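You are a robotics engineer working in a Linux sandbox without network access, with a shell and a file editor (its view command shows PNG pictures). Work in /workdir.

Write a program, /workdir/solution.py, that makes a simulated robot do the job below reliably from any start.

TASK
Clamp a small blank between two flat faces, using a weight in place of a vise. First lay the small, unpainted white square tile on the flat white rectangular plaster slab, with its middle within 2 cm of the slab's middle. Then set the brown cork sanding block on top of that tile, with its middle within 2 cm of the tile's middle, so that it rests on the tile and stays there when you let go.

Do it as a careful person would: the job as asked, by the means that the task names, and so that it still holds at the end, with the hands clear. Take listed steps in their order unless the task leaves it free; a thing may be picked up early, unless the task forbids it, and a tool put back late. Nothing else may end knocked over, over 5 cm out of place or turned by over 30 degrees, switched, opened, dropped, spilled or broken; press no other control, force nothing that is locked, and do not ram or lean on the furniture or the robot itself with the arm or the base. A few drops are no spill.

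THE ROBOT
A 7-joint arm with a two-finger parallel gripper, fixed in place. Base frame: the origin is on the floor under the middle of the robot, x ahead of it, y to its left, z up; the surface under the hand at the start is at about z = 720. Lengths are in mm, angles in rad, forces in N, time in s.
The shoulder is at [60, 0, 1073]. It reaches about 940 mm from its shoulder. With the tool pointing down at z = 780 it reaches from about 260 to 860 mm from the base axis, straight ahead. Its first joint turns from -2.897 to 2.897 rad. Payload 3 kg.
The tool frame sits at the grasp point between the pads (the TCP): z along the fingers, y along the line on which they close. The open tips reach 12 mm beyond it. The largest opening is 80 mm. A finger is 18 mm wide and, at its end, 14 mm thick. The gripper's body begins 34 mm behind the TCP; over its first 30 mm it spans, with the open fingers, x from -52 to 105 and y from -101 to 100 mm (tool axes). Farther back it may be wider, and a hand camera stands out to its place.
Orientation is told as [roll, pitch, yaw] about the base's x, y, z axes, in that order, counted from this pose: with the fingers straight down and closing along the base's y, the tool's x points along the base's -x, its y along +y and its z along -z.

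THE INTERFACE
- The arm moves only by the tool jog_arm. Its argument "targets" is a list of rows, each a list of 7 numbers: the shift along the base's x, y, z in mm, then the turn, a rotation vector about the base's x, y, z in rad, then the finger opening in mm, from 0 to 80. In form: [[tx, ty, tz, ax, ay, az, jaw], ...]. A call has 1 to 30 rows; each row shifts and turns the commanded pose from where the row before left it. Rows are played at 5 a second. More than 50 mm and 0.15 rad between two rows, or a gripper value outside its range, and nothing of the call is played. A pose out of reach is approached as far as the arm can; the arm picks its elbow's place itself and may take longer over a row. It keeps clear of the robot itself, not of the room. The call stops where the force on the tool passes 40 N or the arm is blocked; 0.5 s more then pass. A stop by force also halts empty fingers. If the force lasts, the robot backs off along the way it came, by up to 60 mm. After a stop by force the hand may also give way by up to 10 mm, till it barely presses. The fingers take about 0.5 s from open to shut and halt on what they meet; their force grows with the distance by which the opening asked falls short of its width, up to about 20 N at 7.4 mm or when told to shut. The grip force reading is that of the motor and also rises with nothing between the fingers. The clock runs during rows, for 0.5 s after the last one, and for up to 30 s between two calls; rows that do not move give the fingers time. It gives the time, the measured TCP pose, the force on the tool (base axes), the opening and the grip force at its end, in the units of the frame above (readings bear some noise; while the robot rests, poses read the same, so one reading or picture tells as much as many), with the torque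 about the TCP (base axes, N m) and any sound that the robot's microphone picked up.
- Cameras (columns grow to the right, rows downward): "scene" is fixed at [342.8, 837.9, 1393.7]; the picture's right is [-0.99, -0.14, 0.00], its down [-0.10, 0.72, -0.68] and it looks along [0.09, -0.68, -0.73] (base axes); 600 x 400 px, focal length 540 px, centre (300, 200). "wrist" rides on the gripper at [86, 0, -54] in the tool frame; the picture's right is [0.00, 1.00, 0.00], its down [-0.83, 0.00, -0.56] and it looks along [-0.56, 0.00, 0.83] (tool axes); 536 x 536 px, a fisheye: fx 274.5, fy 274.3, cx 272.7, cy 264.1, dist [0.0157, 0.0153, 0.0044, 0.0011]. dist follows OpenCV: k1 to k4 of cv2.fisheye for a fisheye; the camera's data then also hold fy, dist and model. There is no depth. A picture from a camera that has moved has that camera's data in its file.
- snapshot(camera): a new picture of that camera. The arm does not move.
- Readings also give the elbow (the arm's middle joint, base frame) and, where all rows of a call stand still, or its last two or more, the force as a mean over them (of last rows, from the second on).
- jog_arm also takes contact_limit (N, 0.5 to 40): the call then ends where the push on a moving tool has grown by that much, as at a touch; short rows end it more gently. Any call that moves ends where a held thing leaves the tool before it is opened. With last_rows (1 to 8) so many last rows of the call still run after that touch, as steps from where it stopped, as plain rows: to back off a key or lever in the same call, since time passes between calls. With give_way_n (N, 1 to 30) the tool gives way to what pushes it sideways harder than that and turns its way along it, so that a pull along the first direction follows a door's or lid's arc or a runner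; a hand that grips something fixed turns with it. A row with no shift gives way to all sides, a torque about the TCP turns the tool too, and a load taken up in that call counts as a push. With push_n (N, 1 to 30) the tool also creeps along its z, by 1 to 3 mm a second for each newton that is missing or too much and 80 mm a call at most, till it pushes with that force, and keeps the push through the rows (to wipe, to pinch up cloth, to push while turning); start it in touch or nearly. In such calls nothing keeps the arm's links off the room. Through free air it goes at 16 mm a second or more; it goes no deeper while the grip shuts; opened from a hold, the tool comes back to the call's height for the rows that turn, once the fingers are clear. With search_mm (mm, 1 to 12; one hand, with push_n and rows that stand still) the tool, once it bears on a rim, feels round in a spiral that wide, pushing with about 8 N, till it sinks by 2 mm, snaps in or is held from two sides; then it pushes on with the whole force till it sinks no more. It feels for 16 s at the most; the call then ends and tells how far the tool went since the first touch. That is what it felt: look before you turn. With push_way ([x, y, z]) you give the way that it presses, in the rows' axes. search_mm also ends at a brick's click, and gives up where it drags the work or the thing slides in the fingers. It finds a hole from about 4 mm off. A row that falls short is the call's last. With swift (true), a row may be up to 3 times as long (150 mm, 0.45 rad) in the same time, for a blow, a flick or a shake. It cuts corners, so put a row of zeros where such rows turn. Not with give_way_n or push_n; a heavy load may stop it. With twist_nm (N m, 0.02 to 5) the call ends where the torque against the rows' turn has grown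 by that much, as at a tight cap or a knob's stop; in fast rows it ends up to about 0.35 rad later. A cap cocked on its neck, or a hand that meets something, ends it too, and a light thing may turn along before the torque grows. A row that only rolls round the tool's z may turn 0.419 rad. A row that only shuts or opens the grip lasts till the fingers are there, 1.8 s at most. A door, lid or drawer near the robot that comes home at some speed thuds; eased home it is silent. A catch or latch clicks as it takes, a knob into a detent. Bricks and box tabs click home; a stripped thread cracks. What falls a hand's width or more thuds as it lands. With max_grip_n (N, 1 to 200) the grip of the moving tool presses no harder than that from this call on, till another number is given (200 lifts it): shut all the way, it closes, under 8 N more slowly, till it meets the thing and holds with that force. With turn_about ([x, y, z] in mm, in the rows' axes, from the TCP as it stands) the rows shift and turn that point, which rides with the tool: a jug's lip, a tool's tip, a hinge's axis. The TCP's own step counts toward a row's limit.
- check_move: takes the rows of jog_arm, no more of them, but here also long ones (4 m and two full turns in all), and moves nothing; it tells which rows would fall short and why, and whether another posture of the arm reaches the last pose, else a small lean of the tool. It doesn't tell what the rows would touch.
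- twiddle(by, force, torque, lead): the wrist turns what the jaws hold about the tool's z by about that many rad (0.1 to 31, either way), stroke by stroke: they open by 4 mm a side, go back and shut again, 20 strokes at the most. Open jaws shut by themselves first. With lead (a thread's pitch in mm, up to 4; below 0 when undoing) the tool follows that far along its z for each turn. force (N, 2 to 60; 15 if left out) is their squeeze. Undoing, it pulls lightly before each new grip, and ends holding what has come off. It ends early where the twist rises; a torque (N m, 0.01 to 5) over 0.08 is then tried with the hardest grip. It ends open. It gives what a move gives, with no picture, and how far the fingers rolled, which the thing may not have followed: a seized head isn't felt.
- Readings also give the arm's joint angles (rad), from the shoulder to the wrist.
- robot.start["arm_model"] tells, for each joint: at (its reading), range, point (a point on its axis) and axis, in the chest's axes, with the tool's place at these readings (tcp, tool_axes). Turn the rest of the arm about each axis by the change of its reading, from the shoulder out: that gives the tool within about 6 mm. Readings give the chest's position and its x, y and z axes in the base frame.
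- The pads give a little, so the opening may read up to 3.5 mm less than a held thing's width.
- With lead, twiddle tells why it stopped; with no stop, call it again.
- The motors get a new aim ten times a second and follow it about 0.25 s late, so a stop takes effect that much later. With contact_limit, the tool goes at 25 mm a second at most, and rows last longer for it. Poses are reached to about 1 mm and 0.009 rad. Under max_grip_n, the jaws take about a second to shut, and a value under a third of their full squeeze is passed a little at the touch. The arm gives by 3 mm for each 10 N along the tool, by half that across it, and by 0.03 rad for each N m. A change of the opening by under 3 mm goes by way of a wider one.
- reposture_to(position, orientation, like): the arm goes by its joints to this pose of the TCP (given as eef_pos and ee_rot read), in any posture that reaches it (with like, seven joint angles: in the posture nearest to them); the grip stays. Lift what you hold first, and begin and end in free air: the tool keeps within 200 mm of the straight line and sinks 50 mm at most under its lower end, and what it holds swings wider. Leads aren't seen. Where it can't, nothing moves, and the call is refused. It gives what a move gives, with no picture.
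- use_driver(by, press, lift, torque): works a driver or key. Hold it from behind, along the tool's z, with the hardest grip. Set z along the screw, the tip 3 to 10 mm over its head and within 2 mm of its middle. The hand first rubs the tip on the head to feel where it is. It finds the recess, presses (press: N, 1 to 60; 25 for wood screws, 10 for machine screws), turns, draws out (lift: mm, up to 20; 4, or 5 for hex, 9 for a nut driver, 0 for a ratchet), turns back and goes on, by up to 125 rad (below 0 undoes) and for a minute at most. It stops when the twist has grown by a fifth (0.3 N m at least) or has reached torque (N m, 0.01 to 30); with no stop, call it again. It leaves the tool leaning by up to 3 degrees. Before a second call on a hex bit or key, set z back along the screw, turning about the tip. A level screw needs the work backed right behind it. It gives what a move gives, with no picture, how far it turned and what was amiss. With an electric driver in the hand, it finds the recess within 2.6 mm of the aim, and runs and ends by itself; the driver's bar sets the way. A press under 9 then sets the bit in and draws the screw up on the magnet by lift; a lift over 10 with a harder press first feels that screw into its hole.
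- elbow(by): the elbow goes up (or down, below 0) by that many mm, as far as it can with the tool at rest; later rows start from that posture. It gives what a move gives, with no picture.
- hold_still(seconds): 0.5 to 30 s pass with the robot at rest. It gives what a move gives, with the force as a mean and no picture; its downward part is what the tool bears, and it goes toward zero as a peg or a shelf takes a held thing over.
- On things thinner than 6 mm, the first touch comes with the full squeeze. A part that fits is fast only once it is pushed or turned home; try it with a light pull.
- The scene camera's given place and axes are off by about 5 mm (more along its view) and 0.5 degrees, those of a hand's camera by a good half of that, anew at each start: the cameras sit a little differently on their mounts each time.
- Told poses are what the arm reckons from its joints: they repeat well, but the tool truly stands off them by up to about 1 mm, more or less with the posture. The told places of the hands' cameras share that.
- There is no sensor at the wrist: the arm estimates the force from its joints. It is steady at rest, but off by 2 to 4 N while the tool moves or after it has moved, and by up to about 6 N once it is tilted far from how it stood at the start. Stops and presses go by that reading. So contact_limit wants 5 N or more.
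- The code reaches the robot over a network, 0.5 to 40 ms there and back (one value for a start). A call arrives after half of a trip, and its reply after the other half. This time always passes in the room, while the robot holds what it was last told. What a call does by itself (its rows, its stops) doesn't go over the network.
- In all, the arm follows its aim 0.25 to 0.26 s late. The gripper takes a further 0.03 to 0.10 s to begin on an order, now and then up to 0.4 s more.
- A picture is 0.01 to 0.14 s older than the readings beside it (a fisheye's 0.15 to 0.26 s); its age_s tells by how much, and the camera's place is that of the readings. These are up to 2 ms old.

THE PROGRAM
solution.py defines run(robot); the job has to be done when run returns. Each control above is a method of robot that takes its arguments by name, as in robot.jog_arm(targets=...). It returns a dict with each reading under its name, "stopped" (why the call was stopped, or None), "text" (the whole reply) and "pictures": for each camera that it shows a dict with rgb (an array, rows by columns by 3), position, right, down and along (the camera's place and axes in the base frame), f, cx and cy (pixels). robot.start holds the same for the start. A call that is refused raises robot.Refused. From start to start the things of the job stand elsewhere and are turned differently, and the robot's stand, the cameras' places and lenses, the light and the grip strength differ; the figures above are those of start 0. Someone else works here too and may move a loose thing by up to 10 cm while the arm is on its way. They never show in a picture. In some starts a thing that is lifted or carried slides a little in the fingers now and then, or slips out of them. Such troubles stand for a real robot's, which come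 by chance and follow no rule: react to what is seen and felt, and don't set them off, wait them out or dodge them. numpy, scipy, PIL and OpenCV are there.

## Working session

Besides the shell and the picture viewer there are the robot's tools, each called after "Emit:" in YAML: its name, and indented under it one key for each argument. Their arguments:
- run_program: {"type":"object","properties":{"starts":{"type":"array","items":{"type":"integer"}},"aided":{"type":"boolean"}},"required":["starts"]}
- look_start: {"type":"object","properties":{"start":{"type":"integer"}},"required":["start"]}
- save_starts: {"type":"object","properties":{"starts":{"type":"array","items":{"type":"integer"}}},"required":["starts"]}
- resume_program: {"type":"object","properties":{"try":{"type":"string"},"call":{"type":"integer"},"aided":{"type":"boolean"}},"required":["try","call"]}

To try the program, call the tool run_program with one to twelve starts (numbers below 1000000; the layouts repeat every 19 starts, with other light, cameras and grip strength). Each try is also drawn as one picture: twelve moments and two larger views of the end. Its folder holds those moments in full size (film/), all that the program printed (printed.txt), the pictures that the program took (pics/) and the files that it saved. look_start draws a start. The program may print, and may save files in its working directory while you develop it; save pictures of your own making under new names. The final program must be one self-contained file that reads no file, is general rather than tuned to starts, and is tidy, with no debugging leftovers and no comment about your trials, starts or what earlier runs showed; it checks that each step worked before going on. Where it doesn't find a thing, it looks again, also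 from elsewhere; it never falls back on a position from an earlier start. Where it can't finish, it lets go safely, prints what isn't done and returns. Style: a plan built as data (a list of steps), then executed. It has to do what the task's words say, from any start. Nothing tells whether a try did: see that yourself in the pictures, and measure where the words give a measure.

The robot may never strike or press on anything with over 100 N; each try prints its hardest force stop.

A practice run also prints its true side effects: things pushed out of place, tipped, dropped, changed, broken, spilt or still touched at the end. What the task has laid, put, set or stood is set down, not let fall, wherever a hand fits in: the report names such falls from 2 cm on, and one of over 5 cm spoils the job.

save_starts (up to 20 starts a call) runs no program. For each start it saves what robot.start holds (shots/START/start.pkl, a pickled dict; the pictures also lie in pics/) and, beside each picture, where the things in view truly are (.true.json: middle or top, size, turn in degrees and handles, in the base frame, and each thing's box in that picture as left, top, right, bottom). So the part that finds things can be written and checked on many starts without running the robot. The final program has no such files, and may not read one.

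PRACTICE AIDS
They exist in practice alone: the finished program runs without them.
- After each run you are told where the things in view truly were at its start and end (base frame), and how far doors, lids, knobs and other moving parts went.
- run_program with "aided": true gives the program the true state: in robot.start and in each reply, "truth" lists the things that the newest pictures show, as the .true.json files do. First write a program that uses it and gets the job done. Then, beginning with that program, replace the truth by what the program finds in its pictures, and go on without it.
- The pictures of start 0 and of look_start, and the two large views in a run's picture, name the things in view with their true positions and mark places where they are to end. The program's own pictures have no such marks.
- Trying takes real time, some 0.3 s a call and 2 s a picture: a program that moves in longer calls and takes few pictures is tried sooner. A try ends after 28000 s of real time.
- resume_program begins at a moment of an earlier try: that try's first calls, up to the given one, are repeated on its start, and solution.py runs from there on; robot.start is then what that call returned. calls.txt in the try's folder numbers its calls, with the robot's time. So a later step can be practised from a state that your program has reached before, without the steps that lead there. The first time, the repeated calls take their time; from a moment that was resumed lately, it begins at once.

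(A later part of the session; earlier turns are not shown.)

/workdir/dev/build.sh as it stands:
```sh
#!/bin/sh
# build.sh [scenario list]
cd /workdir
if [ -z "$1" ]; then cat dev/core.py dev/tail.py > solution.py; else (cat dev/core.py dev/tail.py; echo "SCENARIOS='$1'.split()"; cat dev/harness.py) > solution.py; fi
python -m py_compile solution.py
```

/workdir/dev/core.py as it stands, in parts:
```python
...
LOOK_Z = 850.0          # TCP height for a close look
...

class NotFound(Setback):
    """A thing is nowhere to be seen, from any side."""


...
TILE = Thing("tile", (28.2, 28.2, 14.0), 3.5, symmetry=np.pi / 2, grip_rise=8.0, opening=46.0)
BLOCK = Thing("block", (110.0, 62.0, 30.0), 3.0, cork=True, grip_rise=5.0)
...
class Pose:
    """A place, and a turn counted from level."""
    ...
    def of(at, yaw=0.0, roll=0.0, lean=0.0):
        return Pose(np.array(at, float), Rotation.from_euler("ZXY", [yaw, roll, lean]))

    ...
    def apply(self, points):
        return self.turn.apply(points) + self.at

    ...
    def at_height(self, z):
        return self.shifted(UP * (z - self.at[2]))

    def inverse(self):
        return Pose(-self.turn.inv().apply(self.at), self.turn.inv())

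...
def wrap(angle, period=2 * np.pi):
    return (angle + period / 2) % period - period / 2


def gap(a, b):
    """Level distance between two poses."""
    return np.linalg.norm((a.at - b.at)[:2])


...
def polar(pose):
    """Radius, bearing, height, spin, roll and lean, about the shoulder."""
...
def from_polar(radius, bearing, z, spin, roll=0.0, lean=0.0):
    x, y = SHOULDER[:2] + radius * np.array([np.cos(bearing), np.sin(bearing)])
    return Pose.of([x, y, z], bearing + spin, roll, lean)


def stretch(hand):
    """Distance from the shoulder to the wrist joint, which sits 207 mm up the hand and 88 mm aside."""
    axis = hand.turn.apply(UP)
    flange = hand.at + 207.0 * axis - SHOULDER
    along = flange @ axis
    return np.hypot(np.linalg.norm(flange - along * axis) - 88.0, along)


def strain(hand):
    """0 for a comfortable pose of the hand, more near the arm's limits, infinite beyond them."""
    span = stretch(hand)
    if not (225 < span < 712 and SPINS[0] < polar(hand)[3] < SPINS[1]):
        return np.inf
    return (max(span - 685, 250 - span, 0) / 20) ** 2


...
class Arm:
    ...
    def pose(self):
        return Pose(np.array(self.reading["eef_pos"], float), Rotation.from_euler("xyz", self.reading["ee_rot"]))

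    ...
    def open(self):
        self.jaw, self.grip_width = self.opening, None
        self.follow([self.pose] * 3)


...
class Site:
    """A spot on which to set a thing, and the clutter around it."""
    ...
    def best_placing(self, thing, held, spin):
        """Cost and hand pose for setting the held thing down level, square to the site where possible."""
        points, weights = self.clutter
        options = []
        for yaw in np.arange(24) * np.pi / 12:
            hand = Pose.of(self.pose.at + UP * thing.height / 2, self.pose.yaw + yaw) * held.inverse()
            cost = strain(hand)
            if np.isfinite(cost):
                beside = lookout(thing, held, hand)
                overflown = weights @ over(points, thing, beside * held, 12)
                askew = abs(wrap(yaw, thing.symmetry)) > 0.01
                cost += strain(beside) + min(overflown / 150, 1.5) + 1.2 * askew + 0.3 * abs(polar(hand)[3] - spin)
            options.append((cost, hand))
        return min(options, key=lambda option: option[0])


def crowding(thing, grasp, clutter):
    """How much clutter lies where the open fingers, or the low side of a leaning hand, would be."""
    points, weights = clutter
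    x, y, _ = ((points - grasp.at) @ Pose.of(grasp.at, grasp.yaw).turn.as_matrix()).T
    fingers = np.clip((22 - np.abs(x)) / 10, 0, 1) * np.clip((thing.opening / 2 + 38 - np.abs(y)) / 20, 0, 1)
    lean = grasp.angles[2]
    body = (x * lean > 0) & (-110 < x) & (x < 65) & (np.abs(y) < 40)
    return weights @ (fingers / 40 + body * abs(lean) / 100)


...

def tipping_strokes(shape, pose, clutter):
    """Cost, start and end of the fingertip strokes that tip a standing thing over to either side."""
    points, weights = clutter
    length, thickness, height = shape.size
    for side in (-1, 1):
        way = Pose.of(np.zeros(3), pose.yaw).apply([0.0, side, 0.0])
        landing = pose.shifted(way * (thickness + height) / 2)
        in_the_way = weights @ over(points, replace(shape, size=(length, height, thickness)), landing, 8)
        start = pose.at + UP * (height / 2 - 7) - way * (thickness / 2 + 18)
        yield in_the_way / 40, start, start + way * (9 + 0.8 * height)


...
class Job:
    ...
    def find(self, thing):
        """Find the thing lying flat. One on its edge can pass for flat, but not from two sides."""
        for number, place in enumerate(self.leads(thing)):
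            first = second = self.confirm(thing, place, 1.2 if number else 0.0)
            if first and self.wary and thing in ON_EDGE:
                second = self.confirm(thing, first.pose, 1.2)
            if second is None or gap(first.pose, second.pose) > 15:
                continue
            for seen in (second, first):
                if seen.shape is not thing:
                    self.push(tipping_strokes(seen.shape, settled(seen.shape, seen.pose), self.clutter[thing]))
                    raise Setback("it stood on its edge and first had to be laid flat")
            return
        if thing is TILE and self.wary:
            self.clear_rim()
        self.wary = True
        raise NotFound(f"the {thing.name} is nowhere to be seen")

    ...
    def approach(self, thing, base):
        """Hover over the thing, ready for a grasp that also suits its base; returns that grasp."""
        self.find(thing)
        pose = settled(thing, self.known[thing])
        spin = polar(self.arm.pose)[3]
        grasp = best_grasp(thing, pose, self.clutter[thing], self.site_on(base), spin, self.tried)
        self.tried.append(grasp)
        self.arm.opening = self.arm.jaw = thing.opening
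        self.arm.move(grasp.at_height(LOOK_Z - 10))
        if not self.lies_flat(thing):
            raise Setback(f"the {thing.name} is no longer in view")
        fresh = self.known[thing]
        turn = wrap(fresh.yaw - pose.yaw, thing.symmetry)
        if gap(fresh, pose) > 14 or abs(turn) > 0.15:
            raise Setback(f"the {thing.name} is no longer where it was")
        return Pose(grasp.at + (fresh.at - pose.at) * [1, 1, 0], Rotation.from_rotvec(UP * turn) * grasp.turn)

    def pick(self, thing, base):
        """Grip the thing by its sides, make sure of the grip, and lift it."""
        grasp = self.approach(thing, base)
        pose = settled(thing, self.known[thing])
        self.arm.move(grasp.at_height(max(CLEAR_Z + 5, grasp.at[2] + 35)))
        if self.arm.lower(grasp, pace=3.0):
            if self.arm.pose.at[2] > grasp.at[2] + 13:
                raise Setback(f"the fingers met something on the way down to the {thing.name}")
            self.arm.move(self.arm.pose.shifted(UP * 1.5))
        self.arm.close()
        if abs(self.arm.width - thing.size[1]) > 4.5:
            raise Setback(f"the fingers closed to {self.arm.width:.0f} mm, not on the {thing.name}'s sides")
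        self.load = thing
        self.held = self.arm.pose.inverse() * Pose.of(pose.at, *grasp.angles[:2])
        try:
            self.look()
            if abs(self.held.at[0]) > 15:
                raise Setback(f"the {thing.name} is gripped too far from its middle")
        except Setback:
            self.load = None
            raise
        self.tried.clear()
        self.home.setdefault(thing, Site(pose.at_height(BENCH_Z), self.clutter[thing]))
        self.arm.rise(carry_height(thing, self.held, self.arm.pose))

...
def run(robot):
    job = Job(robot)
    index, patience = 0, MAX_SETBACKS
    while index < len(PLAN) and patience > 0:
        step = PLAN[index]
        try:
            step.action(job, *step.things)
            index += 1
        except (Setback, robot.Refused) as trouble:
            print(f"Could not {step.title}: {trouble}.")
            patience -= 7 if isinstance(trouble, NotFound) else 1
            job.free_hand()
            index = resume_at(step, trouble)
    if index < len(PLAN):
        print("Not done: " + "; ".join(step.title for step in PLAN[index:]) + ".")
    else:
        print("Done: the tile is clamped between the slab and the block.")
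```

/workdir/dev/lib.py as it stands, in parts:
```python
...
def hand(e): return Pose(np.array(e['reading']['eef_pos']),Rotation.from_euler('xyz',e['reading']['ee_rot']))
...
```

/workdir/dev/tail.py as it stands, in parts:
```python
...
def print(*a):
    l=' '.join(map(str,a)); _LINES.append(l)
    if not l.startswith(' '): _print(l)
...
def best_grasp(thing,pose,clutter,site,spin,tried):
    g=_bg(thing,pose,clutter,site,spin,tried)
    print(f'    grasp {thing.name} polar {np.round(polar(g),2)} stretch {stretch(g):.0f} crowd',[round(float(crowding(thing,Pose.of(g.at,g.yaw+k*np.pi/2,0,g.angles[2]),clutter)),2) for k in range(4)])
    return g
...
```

View /workdir/runs/014_start120/film.png

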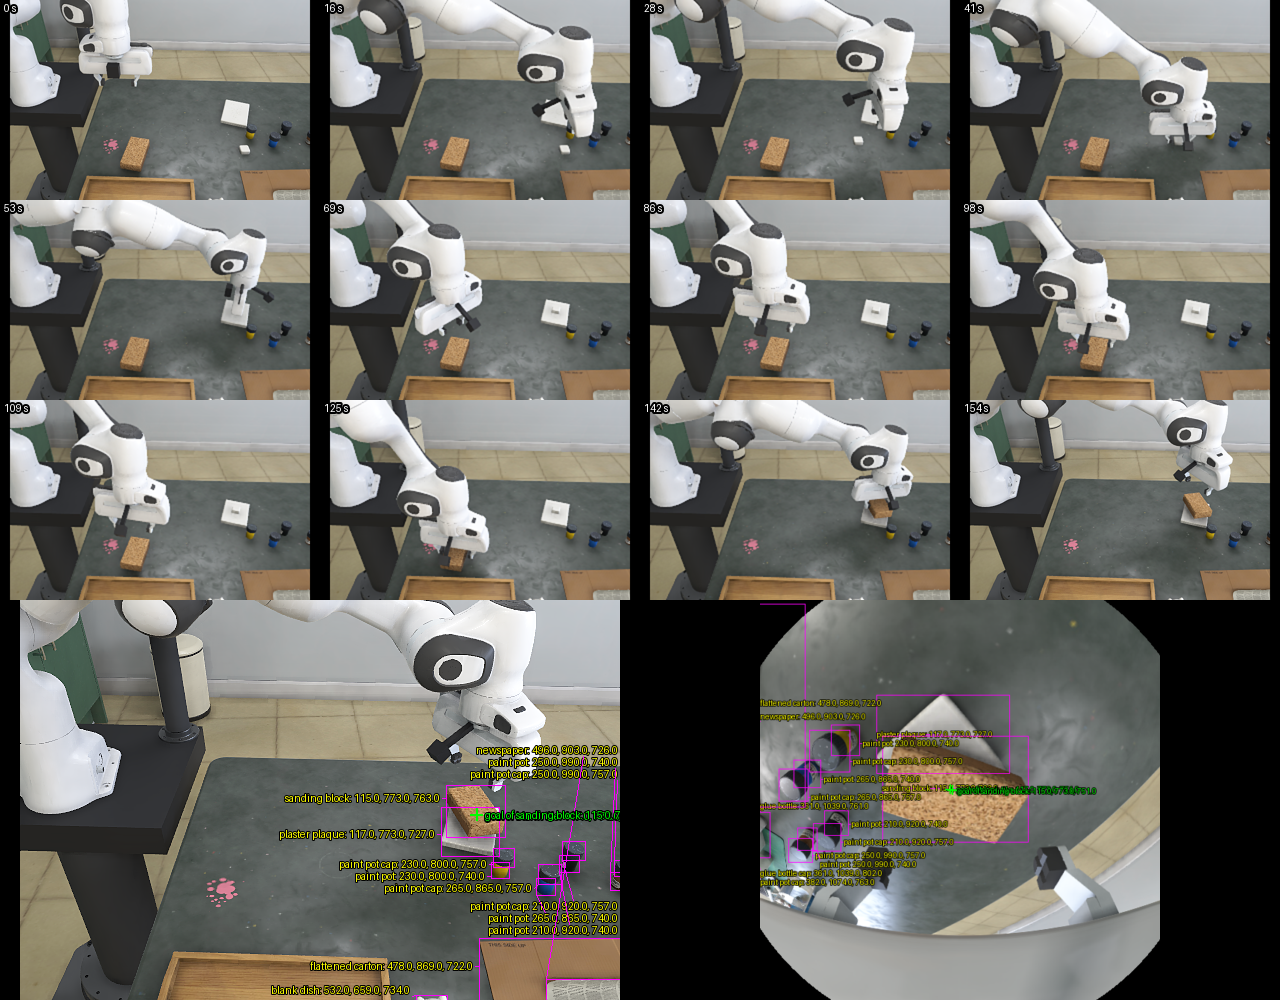

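Emit:
run_program:
  starts: [5003,21877,40412,73951,118260,250007,333338,470129,581234,690551,812345,954321]

```text
start 5003: the program ran to its end; ended at 83 s after 71 calls; force stops 0; side effects: none; picture: runs/015_start5003/film.png
truly, at the start (base frame, mm): blank tile middle [296.0, 768.0, 727.0], turned 95.0 degrees; plaster plaque middle [117.0, 773.0, 727.0], turned -17.0 degrees; sanding block middle [331.0, 428.0, 735.0], turned 170.0 degrees; casting tray middle [520.0, 450.0, 732.0], turned 90.0 degrees
truly, at the end (base frame, mm): blank tile middle [309.0, 820.0, 727.0], turned 94.0 degrees; plaster plaque middle [117.0, 773.0, 727.0], turned -17.0 degrees; sanding block middle [331.0, 428.0, 735.0], turned 170.0 degrees; paint pot cap middle [230.0, 800.0, 757.0], turned 90.0 degrees; paint pot middle [230.0, 800.0, 740.0], turned 90.0 degrees; paint pot cap middle [265.0, 865.0, 757.0], turned 120.0 degrees; paint pot middle [265.0, 865.0, 740.0], turned 120.0 degrees; paint pot cap middle [210.0, 920.0, 757.0], turned 150.0 degrees; paint pot middle [210.0, 920.0, 740.0], turned 150.0 degrees; flattened carton middle [478.0, 869.0, 722.0], turned 90.0 degrees; paint pot cap middle [250.0, 990.0, 757.0], turned -180.0 degrees; blank dish middle [532.0, 659.0, 734.0], turned 96.0 degrees; paint pot middle [250.0, 990.0, 740.0], turned -180.0 degrees; newspaper middle [496.0, 903.0, 726.0], its own corners [[548.0, 803.0, 724.0], [564.0, 993.0, 722.0], [440.0, 1003.0, 729.0], [460.0, 817.0, 756.0]], 94% lying open; tissue middle [511.0, 907.0, 725.0], its own corners [[524.0, 864.0, 725.0], [529.0, 948.0, 724.0], [498.0, 951.0, 725.0], [492.0, 866.0, 725.0]], 100% lying open; glue bottle cap middle [361.0, 1039.0, 802.0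], turned -120.0 degrees
Could not pick up the tile: the fingers closed to 0 mm, not on the tile's sides.
Could not pick up the tile: no grasp of the tile is within reach.
Could not pick up the tile: no grasp of the tile is within reach.
Could not pick up the tile: no grasp of the tile is within reach.
Could not pick up the tile: no grasp of the tile is within reach.
Could not pick up the tile: no grasp of the tile is within reach.
Could not pick up the tile: no grasp of the tile is within reach.
Could not pick up the tile: no grasp of the tile is within reach.
Could not pick up the tile: no grasp of the tile is within reach.
Could not pick up the tile: no grasp of the tile is within reach.
Could not pick up the tile: no grasp of the tile is within reach.
Could not pick up the tile: no grasp of the tile is within reach.
Could not pick up the tile: no grasp of the tile is within reach.
Could not pick up the tile: no grasp of the tile is within reach.
Could not pick up the tile: no grasp of the tile is within reach.
Could not pick up the tile: no grasp of the tile is within reach.
Could not pick up the tile: no grasp of the tile is within reach.
Could not pick up the tile: no grasp of the tile is within reach.
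Could not pick up the tile: no grasp of the tile is within reach.
Could not pick up the tile: no grasp of the tile is within reach.
Not done: pick up the tile; lay the tile on the slab; check the tile; pick up the block; set the block on the tile; check the block.

start 21877: the program ran to its end; ended at 78 s after 46 calls; force stops 0; side effects: none; picture: runs/015_start21877/film.png
truly, at the start (base frame, mm): blank tile middle [642.0, -308.0, 727.0], turned 110.0 degrees; plaster plaque middle [582.0, -56.0, 727.0], turned -24.0 degrees; sanding block middle [319.0, -186.0, 735.0], turned 80.0 degrees; casting tray middle [450.0, -470.0, 732.0], turned 0.0 degrees
truly, at the end (base frame, mm): plaster plaque middle [582.0, -56.0, 727.0], turned -24.0 degrees; sanding block middle [581.0, -56.0, 763.0], turned 156.0 degrees; paint pot cap middle [800.0, -180.0, 757.0], turned 0.0 degrees; paint pot middle [800.0, -180.0, 740.0], turned 0.0 degrees; paint pot cap middle [865.0, -215.0, 757.0], turned 30.0 degrees; paint pot middle [865.0, -215.0, 740.0], turned 30.0 degrees; paint pot cap middle [920.0, -160.0, 757.0], turned 60.0 degrees; paint pot middle [920.0, -160.0, 740.0], turned 60.0 degrees; paint pot cap middle [990.0, -200.0, 757.0], turned 90.0 degrees; paint pot middle [990.0, -200.0, 740.0], turned 90.0 degrees; blank dish middle [659.0, -482.0, 734.0], turned 6.0 degrees
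The tile rests on the slab, 1 mm from its middle.
The block rests on the tile, 0 mm from its middle.
Done: the tile is clamped between the slab and the block.

start 40412: the program ran to its end; ended at 76 s after 46 calls; force stops 0; side effects: none; picture: runs/015_start40412/film.png
truly, at the start (base frame, mm): blank tile middle [730.0, 255.0, 727.0], turned 105.0 degrees; plaster plaque middle [495.0, 447.0, 727.0], turned 174.0 degrees; sanding block middle [637.0, 221.0, 735.0], turned 125.0 degrees
truly, at the end (base frame, mm): plaster plaque middle [495.0, 447.0, 727.0], turned 173.0 degrees; sanding block middle [493.0, 448.0, 763.0], turned 173.0 degrees; paint pot cap middle [764.0, 509.0, 757.0], turned 45.0 degrees; paint pot middle [764.0, 509.0, 740.0], turned 45.0 degrees; paint pot cap middle [834.0, 530.0, 757.0], turned 75.0 degrees; paint pot middle [834.0, 530.0, 740.0], turned 75.0 degrees; paint pot cap middle [834.0, 608.0, 757.0], turned 105.0 degrees; paint pot middle [834.0, 608.0, 740.0], turned 105.0 degrees
The tile rests on the slab, 1 mm from its middle.
The block rests on the tile, 2 mm from its middle.
Done: the tile is clamped between the slab and the block.

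start 73951: the program ran to its end; ended at 99 s after 57 calls; force stops 0; side effects: none; picture: runs/015_start73951/film.png
truly, at the start (base frame, mm): blank tile middle [511.0, 71.0, 727.0], turned 171.0 degrees; plaster plaque middle [723.0, 311.0, 727.0], turned 60.0 degrees; sanding block middle [443.0, 289.0, 735.0], turned 125.0 degrees; paint pot cap middle [764.0, 438.0, 757.0], turned 45.0 degrees; paint pot middle [764.0, 438.0, 740.0], turned 45.0 degrees; paint pot cap middle [834.0, 460.0, 757.0], turned 75.0 degrees
truly, at the end (base frame, mm): plaster plaque middle [723.0, 311.0, 727.0], turned 60.0 degrees; sanding block middle [726.0, 310.0, 763.0], turned 120.0 degrees; paint pot cap middle [764.0, 438.0, 757.0], turned 45.0 degrees; paint pot middle [764.0, 438.0, 740.0], turned 45.0 degrees; paint pot cap middle [834.0, 460.0, 757.0], turned 75.0 degrees; paint pot middle [834.0, 460.0, 740.0], turned 75.0 degrees; blank dish middle [878.0, 125.0, 734.0], turned 51.0 degrees; paint pot cap middle [834.0, 537.0, 757.0], turned 105.0 degrees; paint pot middle [834.0, 537.0, 740.0], turned 105.0 degrees; flattened carton middle [988.0, 312.0, 722.0], turned 45.0 degrees; newspaper middle [1025.0, 323.0, 726.0], its own corners [[991.0, 215.0, 724.0], [1136.0, 338.0, 722.0], [1056.0, 433.0, 729.0], [938.0, 287.0, 756.0]], 94% lying open; paint pot cap middle [912.0, 559.0, 757.0], turned 135.0 degrees; paint pot middle [912.0, 559.0, 740.0], turned 135.0 degrees; tissue middle [1038.0, 315.0, 725.0], its own corners [[1017.0, 275.0, 725.0], [1081.0, 331.0, 724.0], [1059.0, 355.0, 725.0], [996.0, 300.0, 725.0]], 100% lying open; casting tray middle [721.0, -14.0, 732.0], turned 45.0 degrees; glue bottle middle [1025.0,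 514.0, 761.0], turned -165.0 degrees
Could not pick up the tile: the fingers closed to 0 mm, not on the tile's sides.
The tile rests on the slab, 5 mm from its middle.
The block rests on the tile, 1 mm from its middle.
Done: the tile is clamped between the slab and the block.

start 118260: the program ran to its end; ended at 95 s after 59 calls; force stops 0; side effects: none; picture: runs/015_start118260/film.png
truly, at the start (base frame, mm): blank tile middle [439.0, 224.0, 727.0], turned 33.0 degrees; plaster plaque middle [555.0, 351.0, 727.0], turned -118.0 degrees; sanding block middle [514.0, 518.0, 735.0], turned 125.0 degrees
truly, at the end (base frame, mm): plaster plaque middle [555.0, 351.0, 727.0], turned -118.0 degrees; sanding block middle [554.0, 351.0, 763.0], turned 62.0 degrees; paint pot cap middle [693.0, 509.0, 757.0], turned 45.0 degrees; paint pot middle [693.0, 509.0, 740.0], turned 45.0 degrees; paint pot cap middle [764.0, 530.0, 757.0], turned 75.0 degrees; paint pot middle [764.0, 530.0, 740.0], turned 75.0 degrees; blank dish middle [807.0, 196.0, 734.0], turned 51.0 degrees; casting tray middle [651.0, 56.0, 732.0], turned 45.0 degrees; paint pot cap middle [764.0, 608.0, 757.0], turned 105.0 degrees; paint pot middle [764.0, 608.0, 740.0], turned 105.0 degrees; flattened carton middle [917.0, 382.0, 722.0], turned 45.0 degrees; paint pot cap middle [842.0, 629.0, 757.0], turned 135.0 degrees; paint pot middle [842.0, 629.0, 740.0], turned 135.0 degrees; newspaper middle [954.0, 394.0, 726.0], its own corners [[921.0, 286.0, 724.0], [1066.0, 408.0, 722.0], [985.0, 503.0, 729.0], [868.0, 358.0, 756.0]], 94% lying open; tissue middle [967.0, 386.0, 725.0], its own corners [[946.0, 346.0, 725.0], [1010.0, 402.0, 724.0], [989.0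, 426.0, 725.0], [925.0, 370.0, 725.0]], 100% lying open
Could not pick up the tile: the fingers closed to 0 mm, not on the tile's sides.
The tile rests on the slab, 2 mm from its middle.
The block rests on the tile, 0 mm from its middle.
Done: the tile is clamped between the slab and the block.

start 250007: the program ran to its end; ended at 96 s after 57 calls; force stops 0; side effects: none; picture: runs/015_start250007/film.png
truly, at the start (base frame, mm): blank tile middle [608.0, 206.0, 727.0], turned 117.0 degrees; plaster plaque middle [388.0, 295.0, 727.0], turned -163.0 degrees; sanding block middle [415.0, 78.0, 735.0], turned 125.0 degrees; casting tray middle [651.0, 56.0, 732.0], turned 45.0 degrees; blank dish middle [807.0, 196.0, 734.0], turned 51.0 degrees
truly, at the end (base frame, mm): plaster plaque middle [388.0, 296.0, 727.0], turned -163.0 degrees; sanding block middle [381.0, 296.0, 763.0], turned -163.0 degrees; casting tray middle [651.0, 56.0, 732.0], turned 45.0 degrees; blank dish middle [807.0, 196.0, 734.0], turned 51.0 degrees
Could not pick up the tile: the fingers closed to 0 mm, not on the tile's sides.
The tile rests on the slab, 9 mm from its middle.
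The block rests on the tile, 1 mm from its middle.
Done: the tile is clamped between the slab and the block.

start 333338: the program ran to its end; ended at 78 s after 46 calls; force stops 0; side effects: none; picture: runs/015_start333338/film.png
truly, at the start (base frame, mm): blank tile middle [404.0, -148.0, 727.0], turned -87.0 degrees; plaster plaque middle [645.0, -67.0, 727.0], turned -112.0 degrees; sanding block middle [510.0, -157.0, 735.0], turned 80.0 degrees
truly, at the end (base frame, mm): plaster plaque middle [645.0, -67.0, 727.0], turned -112.0 degrees; sanding block middle [643.0, -69.0, 763.0], turned 68.0 degrees; paint pot cap middle [800.0, -180.0, 757.0], turned 0.0 degrees; paint pot middle [800.0, -180.0, 740.0], turned 0.0 degrees; paint pot cap middle [865.0, -215.0, 757.0], turned 30.0 degrees; paint pot middle [865.0, -215.0, 740.0], turned 30.0 degrees; paint pot cap middle [920.0, -160.0, 757.0], turned 60.0 degrees; paint pot middle [920.0, -160.0, 740.0], turned 60.0 degrees; paint pot cap middle [990.0, -200.0, 757.0], turned 90.0 degrees; paint pot middle [990.0, -200.0, 740.0], turned 90.0 degrees
The tile rests on the slab, 2 mm from its middle.
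The block rests on the tile, 1 mm from its middle.
Done: the tile is clamped between the slab and the block.

start 470129: the program ran to its end; ended at 89 s after 57 calls; force stops 0; side effects: none; picture: runs/015_start470129/film.png
truly, at the start (base frame, mm): blank tile middle [579.0, 391.0, 727.0], turned 155.0 degrees; plaster plaque middle [697.0, 316.0, 727.0], turned 133.0 degrees; sanding block middle [459.0, 43.0, 735.0], turned 125.0 degrees; casting tray middle [686.0, 21.0, 732.0], turned 45.0 degrees
truly, at the end (base frame, mm): plaster plaque middle [697.0, 316.0, 727.0], turned 133.0 degrees; sanding block middle [698.0, 317.0, 763.0], turned 132.0 degrees; paint pot cap middle [728.0, 474.0, 757.0], turned 45.0 degrees; paint pot middle [728.0, 474.0, 740.0], turned 45.0 degrees; paint pot cap middle [799.0, 495.0, 757.0], turned 75.0 degrees; paint pot middle [799.0, 495.0, 740.0], turned 75.0 degrees; blank dish middle [843.0, 160.0, 734.0], turned 51.0 degrees; flattened carton middle [952.0, 347.0, 722.0], turned 45.0 degrees; paint pot cap middle [799.0, 573.0, 757.0], turned 105.0 degrees; paint pot middle [799.0, 573.0, 740.0], turned 105.0 degrees; newspaper middle [989.0, 359.0, 726.0], its own corners [[956.0, 251.0, 724.0], [1101.0, 373.0, 722.0], [1021.0, 468.0, 729.0], [903.0, 323.0, 756.0]], 94% lying open; casting tray middle [686.0, 21.0, 732.0], turned 45.0 degrees; tissue middle [1003.0, 351.0, 725.0], its own corners [[981.0, 311.0, 725.0], [1045.0, 367.0, 724.0], [1024.0, 391.0, 725.0], [960.0, 335.0, 725.0]], 100% lying open; paint pot middle [877.0, 594.0, 740.0], turned 135.0 degrees; glue bottle middle [990.0, 549.0, 761.0], turned -165.0 degrees; bubble wrap middle [1083.0, 315.0, 724.0], its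 own corners [[1059.0, 266.0, 739.0], [1123.0, 342.0, 735.0], [1104.0, 364.0, 738.0], [1041.0, 289.0, 735.0]], 90% lying open
The tile rests on the slab, 2 mm from its middle.
Could not pick up the block: the fingers met something on the way down to the block.
The block rests on the tile, 1 mm from its middle.
Done: the tile is clamped between the slab and the block.

start 581234: the program ran to its end; ended at 83 s after 50 calls; force stops 0; side effects: none; picture: runs/015_start581234/film.png
truly, at the start (base frame, mm): blank tile middle [608.0, 206.0, 727.0], turned 117.0 degrees; plaster plaque middle [387.0, 296.0, 727.0], turned -163.0 degrees; sanding block middle [415.0, 78.0, 735.0], turned 125.0 degrees; paint pot cap middle [693.0, 509.0, 757.0], turned 45.0 degrees; paint pot middle [693.0, 509.0, 740.0], turned 45.0 degrees
truly, at the end (base frame, mm): plaster plaque middle [388.0, 296.0, 727.0], turned -163.0 degrees; sanding block middle [390.0, 295.0, 763.0], turned -164.0 degrees; casting tray middle [651.0, 57.0, 732.0], turned 45.0 degrees; paint pot cap middle [693.0, 509.0, 757.0], turned 45.0 degrees; paint pot middle [693.0, 509.0, 740.0], turned 45.0 degrees; blank dish middle [807.0, 196.0, 734.0], turned 51.0 degrees
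The tile rests on the slab, 5 mm from its middle.
The block rests on the tile, 1 mm from its middle.
Done: the tile is clamped between the slab and the block.

start 690551: the program ran to its end; ended at 90 s after 47 calls; force stops 0; side effects: none; picture: runs/015_start690551/film.png
truly, at the start (base frame, mm): blank tile middle [681.0, 398.0, 727.0], turned 37.0 degrees; plaster plaque middle [655.0, 561.0, 727.0], turned 48.0 degrees; sanding block middle [296.0, 326.0, 735.0], turned 125.0 degrees; paint pot cap middle [728.0, 474.0, 757.0], turned 45.0 degrees; paint pot middle [728.0, 474.0, 740.0], turned 45.0 degrees
truly, at the end (base frame, mm): plaster plaque middle [655.0, 561.0, 727.0], turned 48.0 degrees; sanding block middle [652.0, 554.0, 763.0], turned -132.0 degrees; paint pot cap middle [728.0, 474.0, 757.0], turned 45.0 degrees; paint pot middle [728.0, 474.0, 740.0], turned 45.0 degrees; paint pot cap middle [799.0, 495.0, 757.0], turned 75.0 degrees; paint pot cap middle [799.0, 573.0, 757.0], turned 105.0 degrees; paint pot middle [799.0, 495.0, 740.0], turned 75.0 degrees; paint pot middle [799.0, 573.0, 740.0], turned 105.0 degrees; paint pot cap middle [877.0, 594.0, 757.0], turned 135.0 degrees; paint pot middle [877.0, 594.0, 740.0], turned 135.0 degrees; flattened carton middle [953.0, 347.0, 722.0], turned 45.0 degrees; newspaper middle [989.0, 358.0, 726.0], its own corners [[956.0, 250.0, 724.0], [1101.0, 373.0, 722.0], [1021.0, 468.0, 729.0], [903.0, 322.0, 756.0]], 94% lying open; blank dish middle [843.0, 160.0, 734.0], turned 51.0 degrees; tissue middle [1003.0, 351.0, 725.0], its own corners [[981.0, 311.0, 725.0], [1045.0, 366.0, 724.0], [1024.0, 390.0, 725.0], [960.0, 335.0, 725.0]], 100% lying open
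The tile rests on the slab, 5 mm from its middle.
The block rests on the tile, 0 mm from its middle.
Done: the tile is clamped between the slab and the block.

start 812345: the program ran to its end; ended at 82 s after 47 calls; force stops 0; side effects: none; picture: runs/015_start812345/film.png
truly, at the start (base frame, mm): blank tile middle [680.0, 281.0, 727.0], turned -138.0 degrees; plaster plaque middle [550.0, 447.0, 727.0], turned 38.0 degrees; sanding block middle [373.0, 305.0, 735.0], turned 125.0 degrees; paint pot cap middle [693.0, 509.0, 757.0], turned 45.0 degrees; paint pot middle [693.0, 509.0, 740.0], turned 45.0 degrees; paint pot cap middle [764.0, 530.0, 757.0], turned 75.0 degrees; casting tray middle [651.0, 56.0, 732.0], turned 45.0 degrees; paint pot middle [764.0, 530.0, 740.0], turned 75.0 degrees
truly, at the end (base frame, mm): plaster plaque middle [550.0, 448.0, 727.0], turned 38.0 degrees; sanding block middle [557.0, 454.0, 763.0], turned -142.0 degrees; paint pot cap middle [693.0, 509.0, 757.0], turned 45.0 degrees; paint pot middle [693.0, 509.0, 740.0], turned 45.0 degrees; paint pot cap middle [764.0, 530.0, 757.0], turned 75.0 degrees; paint pot middle [764.0, 530.0, 740.0], turned 75.0 degrees; paint pot cap middle [764.0, 608.0, 757.0], turned 105.0 degrees; paint pot middle [764.0, 608.0, 740.0], turned 105.0 degrees; paint pot cap middle [842.0, 629.0, 757.0], turned 135.0 degrees; paint pot middle [842.0, 629.0, 740.0], turned 135.0 degrees; blank dish middle [807.0, 196.0, 734.0], turned 51.0 degrees; flattened carton middle [917.0, 382.0, 722.0], turned 45.0 degrees; newspaper middle [954.0, 394.0, 726.0], its own corners [[921.0, 286.0, 724.0], [1066.0, 408.0, 722.0], [985.0, 503.0, 729.0], [868.0, 358.0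, 756.0]], 94% lying open; casting tray middle [651.0, 56.0, 732.0], turned 45.0 degrees
The tile rests on the slab, 9 mm from its middle.
The block rests on the tile, 0 mm from its middle.
Done: the tile is clamped between the slab and the block.

start 954321: the program ran to its end; ended at 77 s after 46 calls; force stops 0; side effects: none; picture: runs/015_start954321/film.png
truly, at the start (base frame, mm): blank tile middle [642.0, -308.0, 727.0], turned 110.0 degrees; plaster plaque middle [582.0, -56.0, 727.0], turned -24.0 degrees; sanding block middle [319.0, -186.0, 735.0], turned 80.0 degrees; paint pot cap middle [800.0, -180.0, 757.0], turned 0.0 degrees; paint pot middle [800.0, -180.0, 740.0], turned 0.0 degrees
truly, at the end (base frame, mm): plaster plaque middle [582.0, -56.0, 727.0], turned -24.0 degrees; sanding block middle [579.0, -59.0, 763.0], turned 156.0 degrees; paint pot cap middle [800.0, -180.0, 757.0], turned 0.0 degrees; paint pot middle [800.0, -180.0, 740.0], turned 0.0 degrees; paint pot cap middle [865.0, -215.0, 757.0], turned 30.0 degrees; paint pot middle [865.0, -215.0, 740.0], turned 30.0 degrees; paint pot cap middle [920.0, -160.0, 757.0], turned 60.0 degrees; paint pot middle [920.0, -160.0, 740.0], turned 60.0 degrees; blank dish middle [659.0, -482.0, 734.0], turned 6.0 degrees; paint pot cap middle [990.0, -200.0, 757.0], turned 90.0 degrees; casting tray middle [450.0, -470.0, 732.0], turned 0.0 degrees; paint pot middle [990.0, -200.0, 740.0], turned 90.0 degrees
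The tile rests on the slab, 5 mm from its middle.
The block rests on the tile, 1 mm from its middle.
Done: the tile is clamped between the slab and the block.
```

```bash
cd /workdir && python - <<'E'
s=open('dev/core.py').read()
def rep(a,b):
    global s
    assert s.count(a)==1,(s.count(a),a)
    s=s.replace(a,b)
rep('''class NotFound(Setback):
    """A thing is nowhere to be seen, from any side."""
''','''class DeadEnd(Setback):
    """A thing is out of sight or out of reach, which another attempt is unlikely to change."""
''')
rep('raise NotFound(f"the {thing.name} is nowhere to be seen")','raise DeadEnd(f"the {thing.name} is nowhere to be seen")')
rep("isinstance(trouble, NotFound)","isinstance(trouble, DeadEnd)")
rep('''                cost += strain(beside) + min(overflown / 150, 1.5) + 1.2 * askew + 0.3 * abs(polar(hand)[3] - spin)
''','''                cost += strain(beside) + min(overflown / 150, 1.5) + under_body(hand, self.clutter)
                cost += 1.2 * askew + 0.3 * abs(polar(hand)[3] - spin)
''')
old=s[s.index("def crowding("):s.index("def tipping_strokes(")]
rep(old,'''def level_offsets(points, hand):
    """How far the points lie from the TCP, across and along the closing line."""
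    return ((points - hand.at) @ Pose.of(hand.at, hand.yaw).turn.as_matrix()).T[:2]


def under_fingers(thing, hand, clutter):
    """Cost of the clutter that lies where the open fingers would be."""
    points, weights = clutter
    x, y = np.abs(level_offsets(points, hand))
    return weights @ (np.clip((22 - x) / 10, 0, 1) * np.clip((thing.opening / 2 + 38 - y) / 20, 0, 1)) / 40


def under_body(hand, clutter):
    """Cost of the clutter that lies under the low side of a leaning hand."""
    points, weights = clutter
    x, y = level_offsets(points, hand)
    lean = hand.angles[2]
    below = (x * lean > 0) & (-110 < x) & (x < 65) & (np.abs(y) < max(40, 180 * lean))
    return weights @ below * abs(lean) / 100


def excess_width(thing, pose, grasp):
    """How much wider the thing is between the fingers for being askew to them."""
    askew = abs(wrap(grasp.yaw - pose.yaw, thing.symmetry))
    return thing.size[0] * np.sin(askew) + thing.size[1] * (np.cos(askew) - 1)


def grasps(thing, pose):
    """Grasps square to the thing's sides; for a far tile also ones that lean straight out to it."""
    radius, bearing = polar(pose)[:2]
    rolls = (0.0, -0.15, 0.15) if thing is BLOCK else (0.0,)
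    yaws = pose.yaw + np.arange(0, 2 * np.pi - 0.1, thing.symmetry)
    angles = list(product(rolls, sorted(np.arange(-5, 6) * 0.06, key=abs), yaws))
    if thing is TILE and radius > 790:
        angles += product(rolls, np.arange(6, 13) * 0.06, bearing + np.pi - np.arange(4) * 0.12)
    for roll, lean, yaw in angles:
        pads_over_middle = [7 * np.sin(lean), 0.0, thing.grip_rise + 40 * abs(roll) + 3 * abs(lean)]
        yield Pose.of(Pose.of(pose.at, yaw).apply(pads_over_middle), yaw, roll, lean)


def best_grasp(thing, pose, clutter, site, spin, tried):
    """The grasp that best suits the thing's neighbours and the arm's reach, here and at the site."""
    best_cost, best = np.inf, None
    for grasp in grasps(thing, pose):
        yaw, roll, lean = grasp.angles
        repeats = sum(gap(grasp, old) < 15 and abs(wrap(yaw - old.yaw)) < 0.3 for old in tried)
        cost = (strain(grasp) + strain(grasp.at_height(LOOK_Z)) + 0.1 * abs(polar(grasp)[3] - spin)
                + under_fingers(thing, grasp, clutter) + under_body(grasp, clutter) + 5.0 * repeats
                + (8 if lean > 0 else 14) * abs(lean) + 30 * abs(roll) + 0.2 * excess_width(thing, pose, grasp))
        if cost < best_cost:
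            held = grasp.inverse() * Pose.of(pose.at, yaw, roll)
            cost += site.best_placing(thing, held, polar(grasp)[3])[0]
        if cost < best_cost:
            best_cost, best = cost, grasp
    if best is None:
        raise DeadEnd(f"no grasp of the {thing.name} is within reach")
    return best


''')
rep("self.arm.opening = self.arm.jaw = thing.opening","self.arm.opening = self.arm.jaw = min(thing.opening + excess_width(thing, pose, grasp), 80.0)")
rep("if abs(self.arm.width - thing.size[1]) > 4.5:","if not -4.5 < self.arm.width - thing.size[1] < 4.5 + excess_width(thing, pose, grasp):")
open('dev/core.py','w').write(s)
t=open('dev/tail.py').read()
t=t.replace("crowding(thing,Pose.of","under_fingers(thing,Pose.of")
open('dev/tail.py','w').write(t)
E
dev/build.sh; python - <<'E'
import sys; sys.path.insert(0,'dev')
from lib import *
none=(np.zeros((0,3)),np.zeros(0)); site=Site(Pose.of([117,773,734],-.3),none)
for r in (800,820,840,857,870,878,885):
    row=[]
    for d in (-40,-20,0,20,40):
        p=from_polar(r,1.27,727,np.radians(d))
        try: g=best_grasp(TILE,p,none,site,0,[]); q=polar(g); row.append(f'spin{q[3]:.1f} lean{q[5]:.2f} st{stretch(g):.0f} x{excess_width(TILE,p,g):.0f}')
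        except Setback: row.append('--')
    print(r,' | '.join(row))
E
sed -n 8,14p runs/015_start5003/calls.txt
```

```text
800 spin2.4 lean0.18 st699 x0 | spin2.8 lean0.18 st693 x0 | spin3.1 lean0.18 st691 x0 | spin0.3 lean-0.18 st693 x0 | spin2.3 lean0.24 st697 x0
820 spin2.4 lean0.30 st705 x0 | spin2.8 lean0.30 st696 x0 | spin3.1 lean0.30 st693 x0 | spin0.3 lean-0.24 st704 x0 | spin2.3 lean0.30 st711 x0
840 spin2.8 lean0.42 st701 x8 | spin2.8 lean0.42 st701 x0 | spin3.1 lean0.42 st697 x0 | spin3.1 lean0.42 st697 x8 | spin2.8 lean0.42 st701 x10
857 spin2.8 lean0.54 st706 x8 | spin2.8 lean0.54 st706 x0 | spin3.1 lean0.54 st702 x0 | spin3.1 lean0.54 st702 x8 | spin3.1 lean0.54 st702 x12
870 spin2.8 lean0.66 st710 x8 | spin2.8 lean0.66 st710 x0 | spin3.1 lean0.60 st710 x0 | spin3.1 lean0.60 st710 x8 | spin3.1 lean0.60 st710 x12
878 spin3.1 lean0.72 st712 x12 | spin3.1 lean0.72 st712 x8 | spin3.1 lean0.72 st712 x0 | spin3.1 lean0.72 st712 x8 | spin3.1 lean0.72 st712 x12
885 -- | -- | -- | -- | --
8 20.6 s jog_arm
9 24.9 s jog_arm
10 26.2 s jog_arm
11 27.7 s jog_arm
12 29.6 s jog_arm
13 30.9 s jog_arm
14 30.9 s snapshot
```

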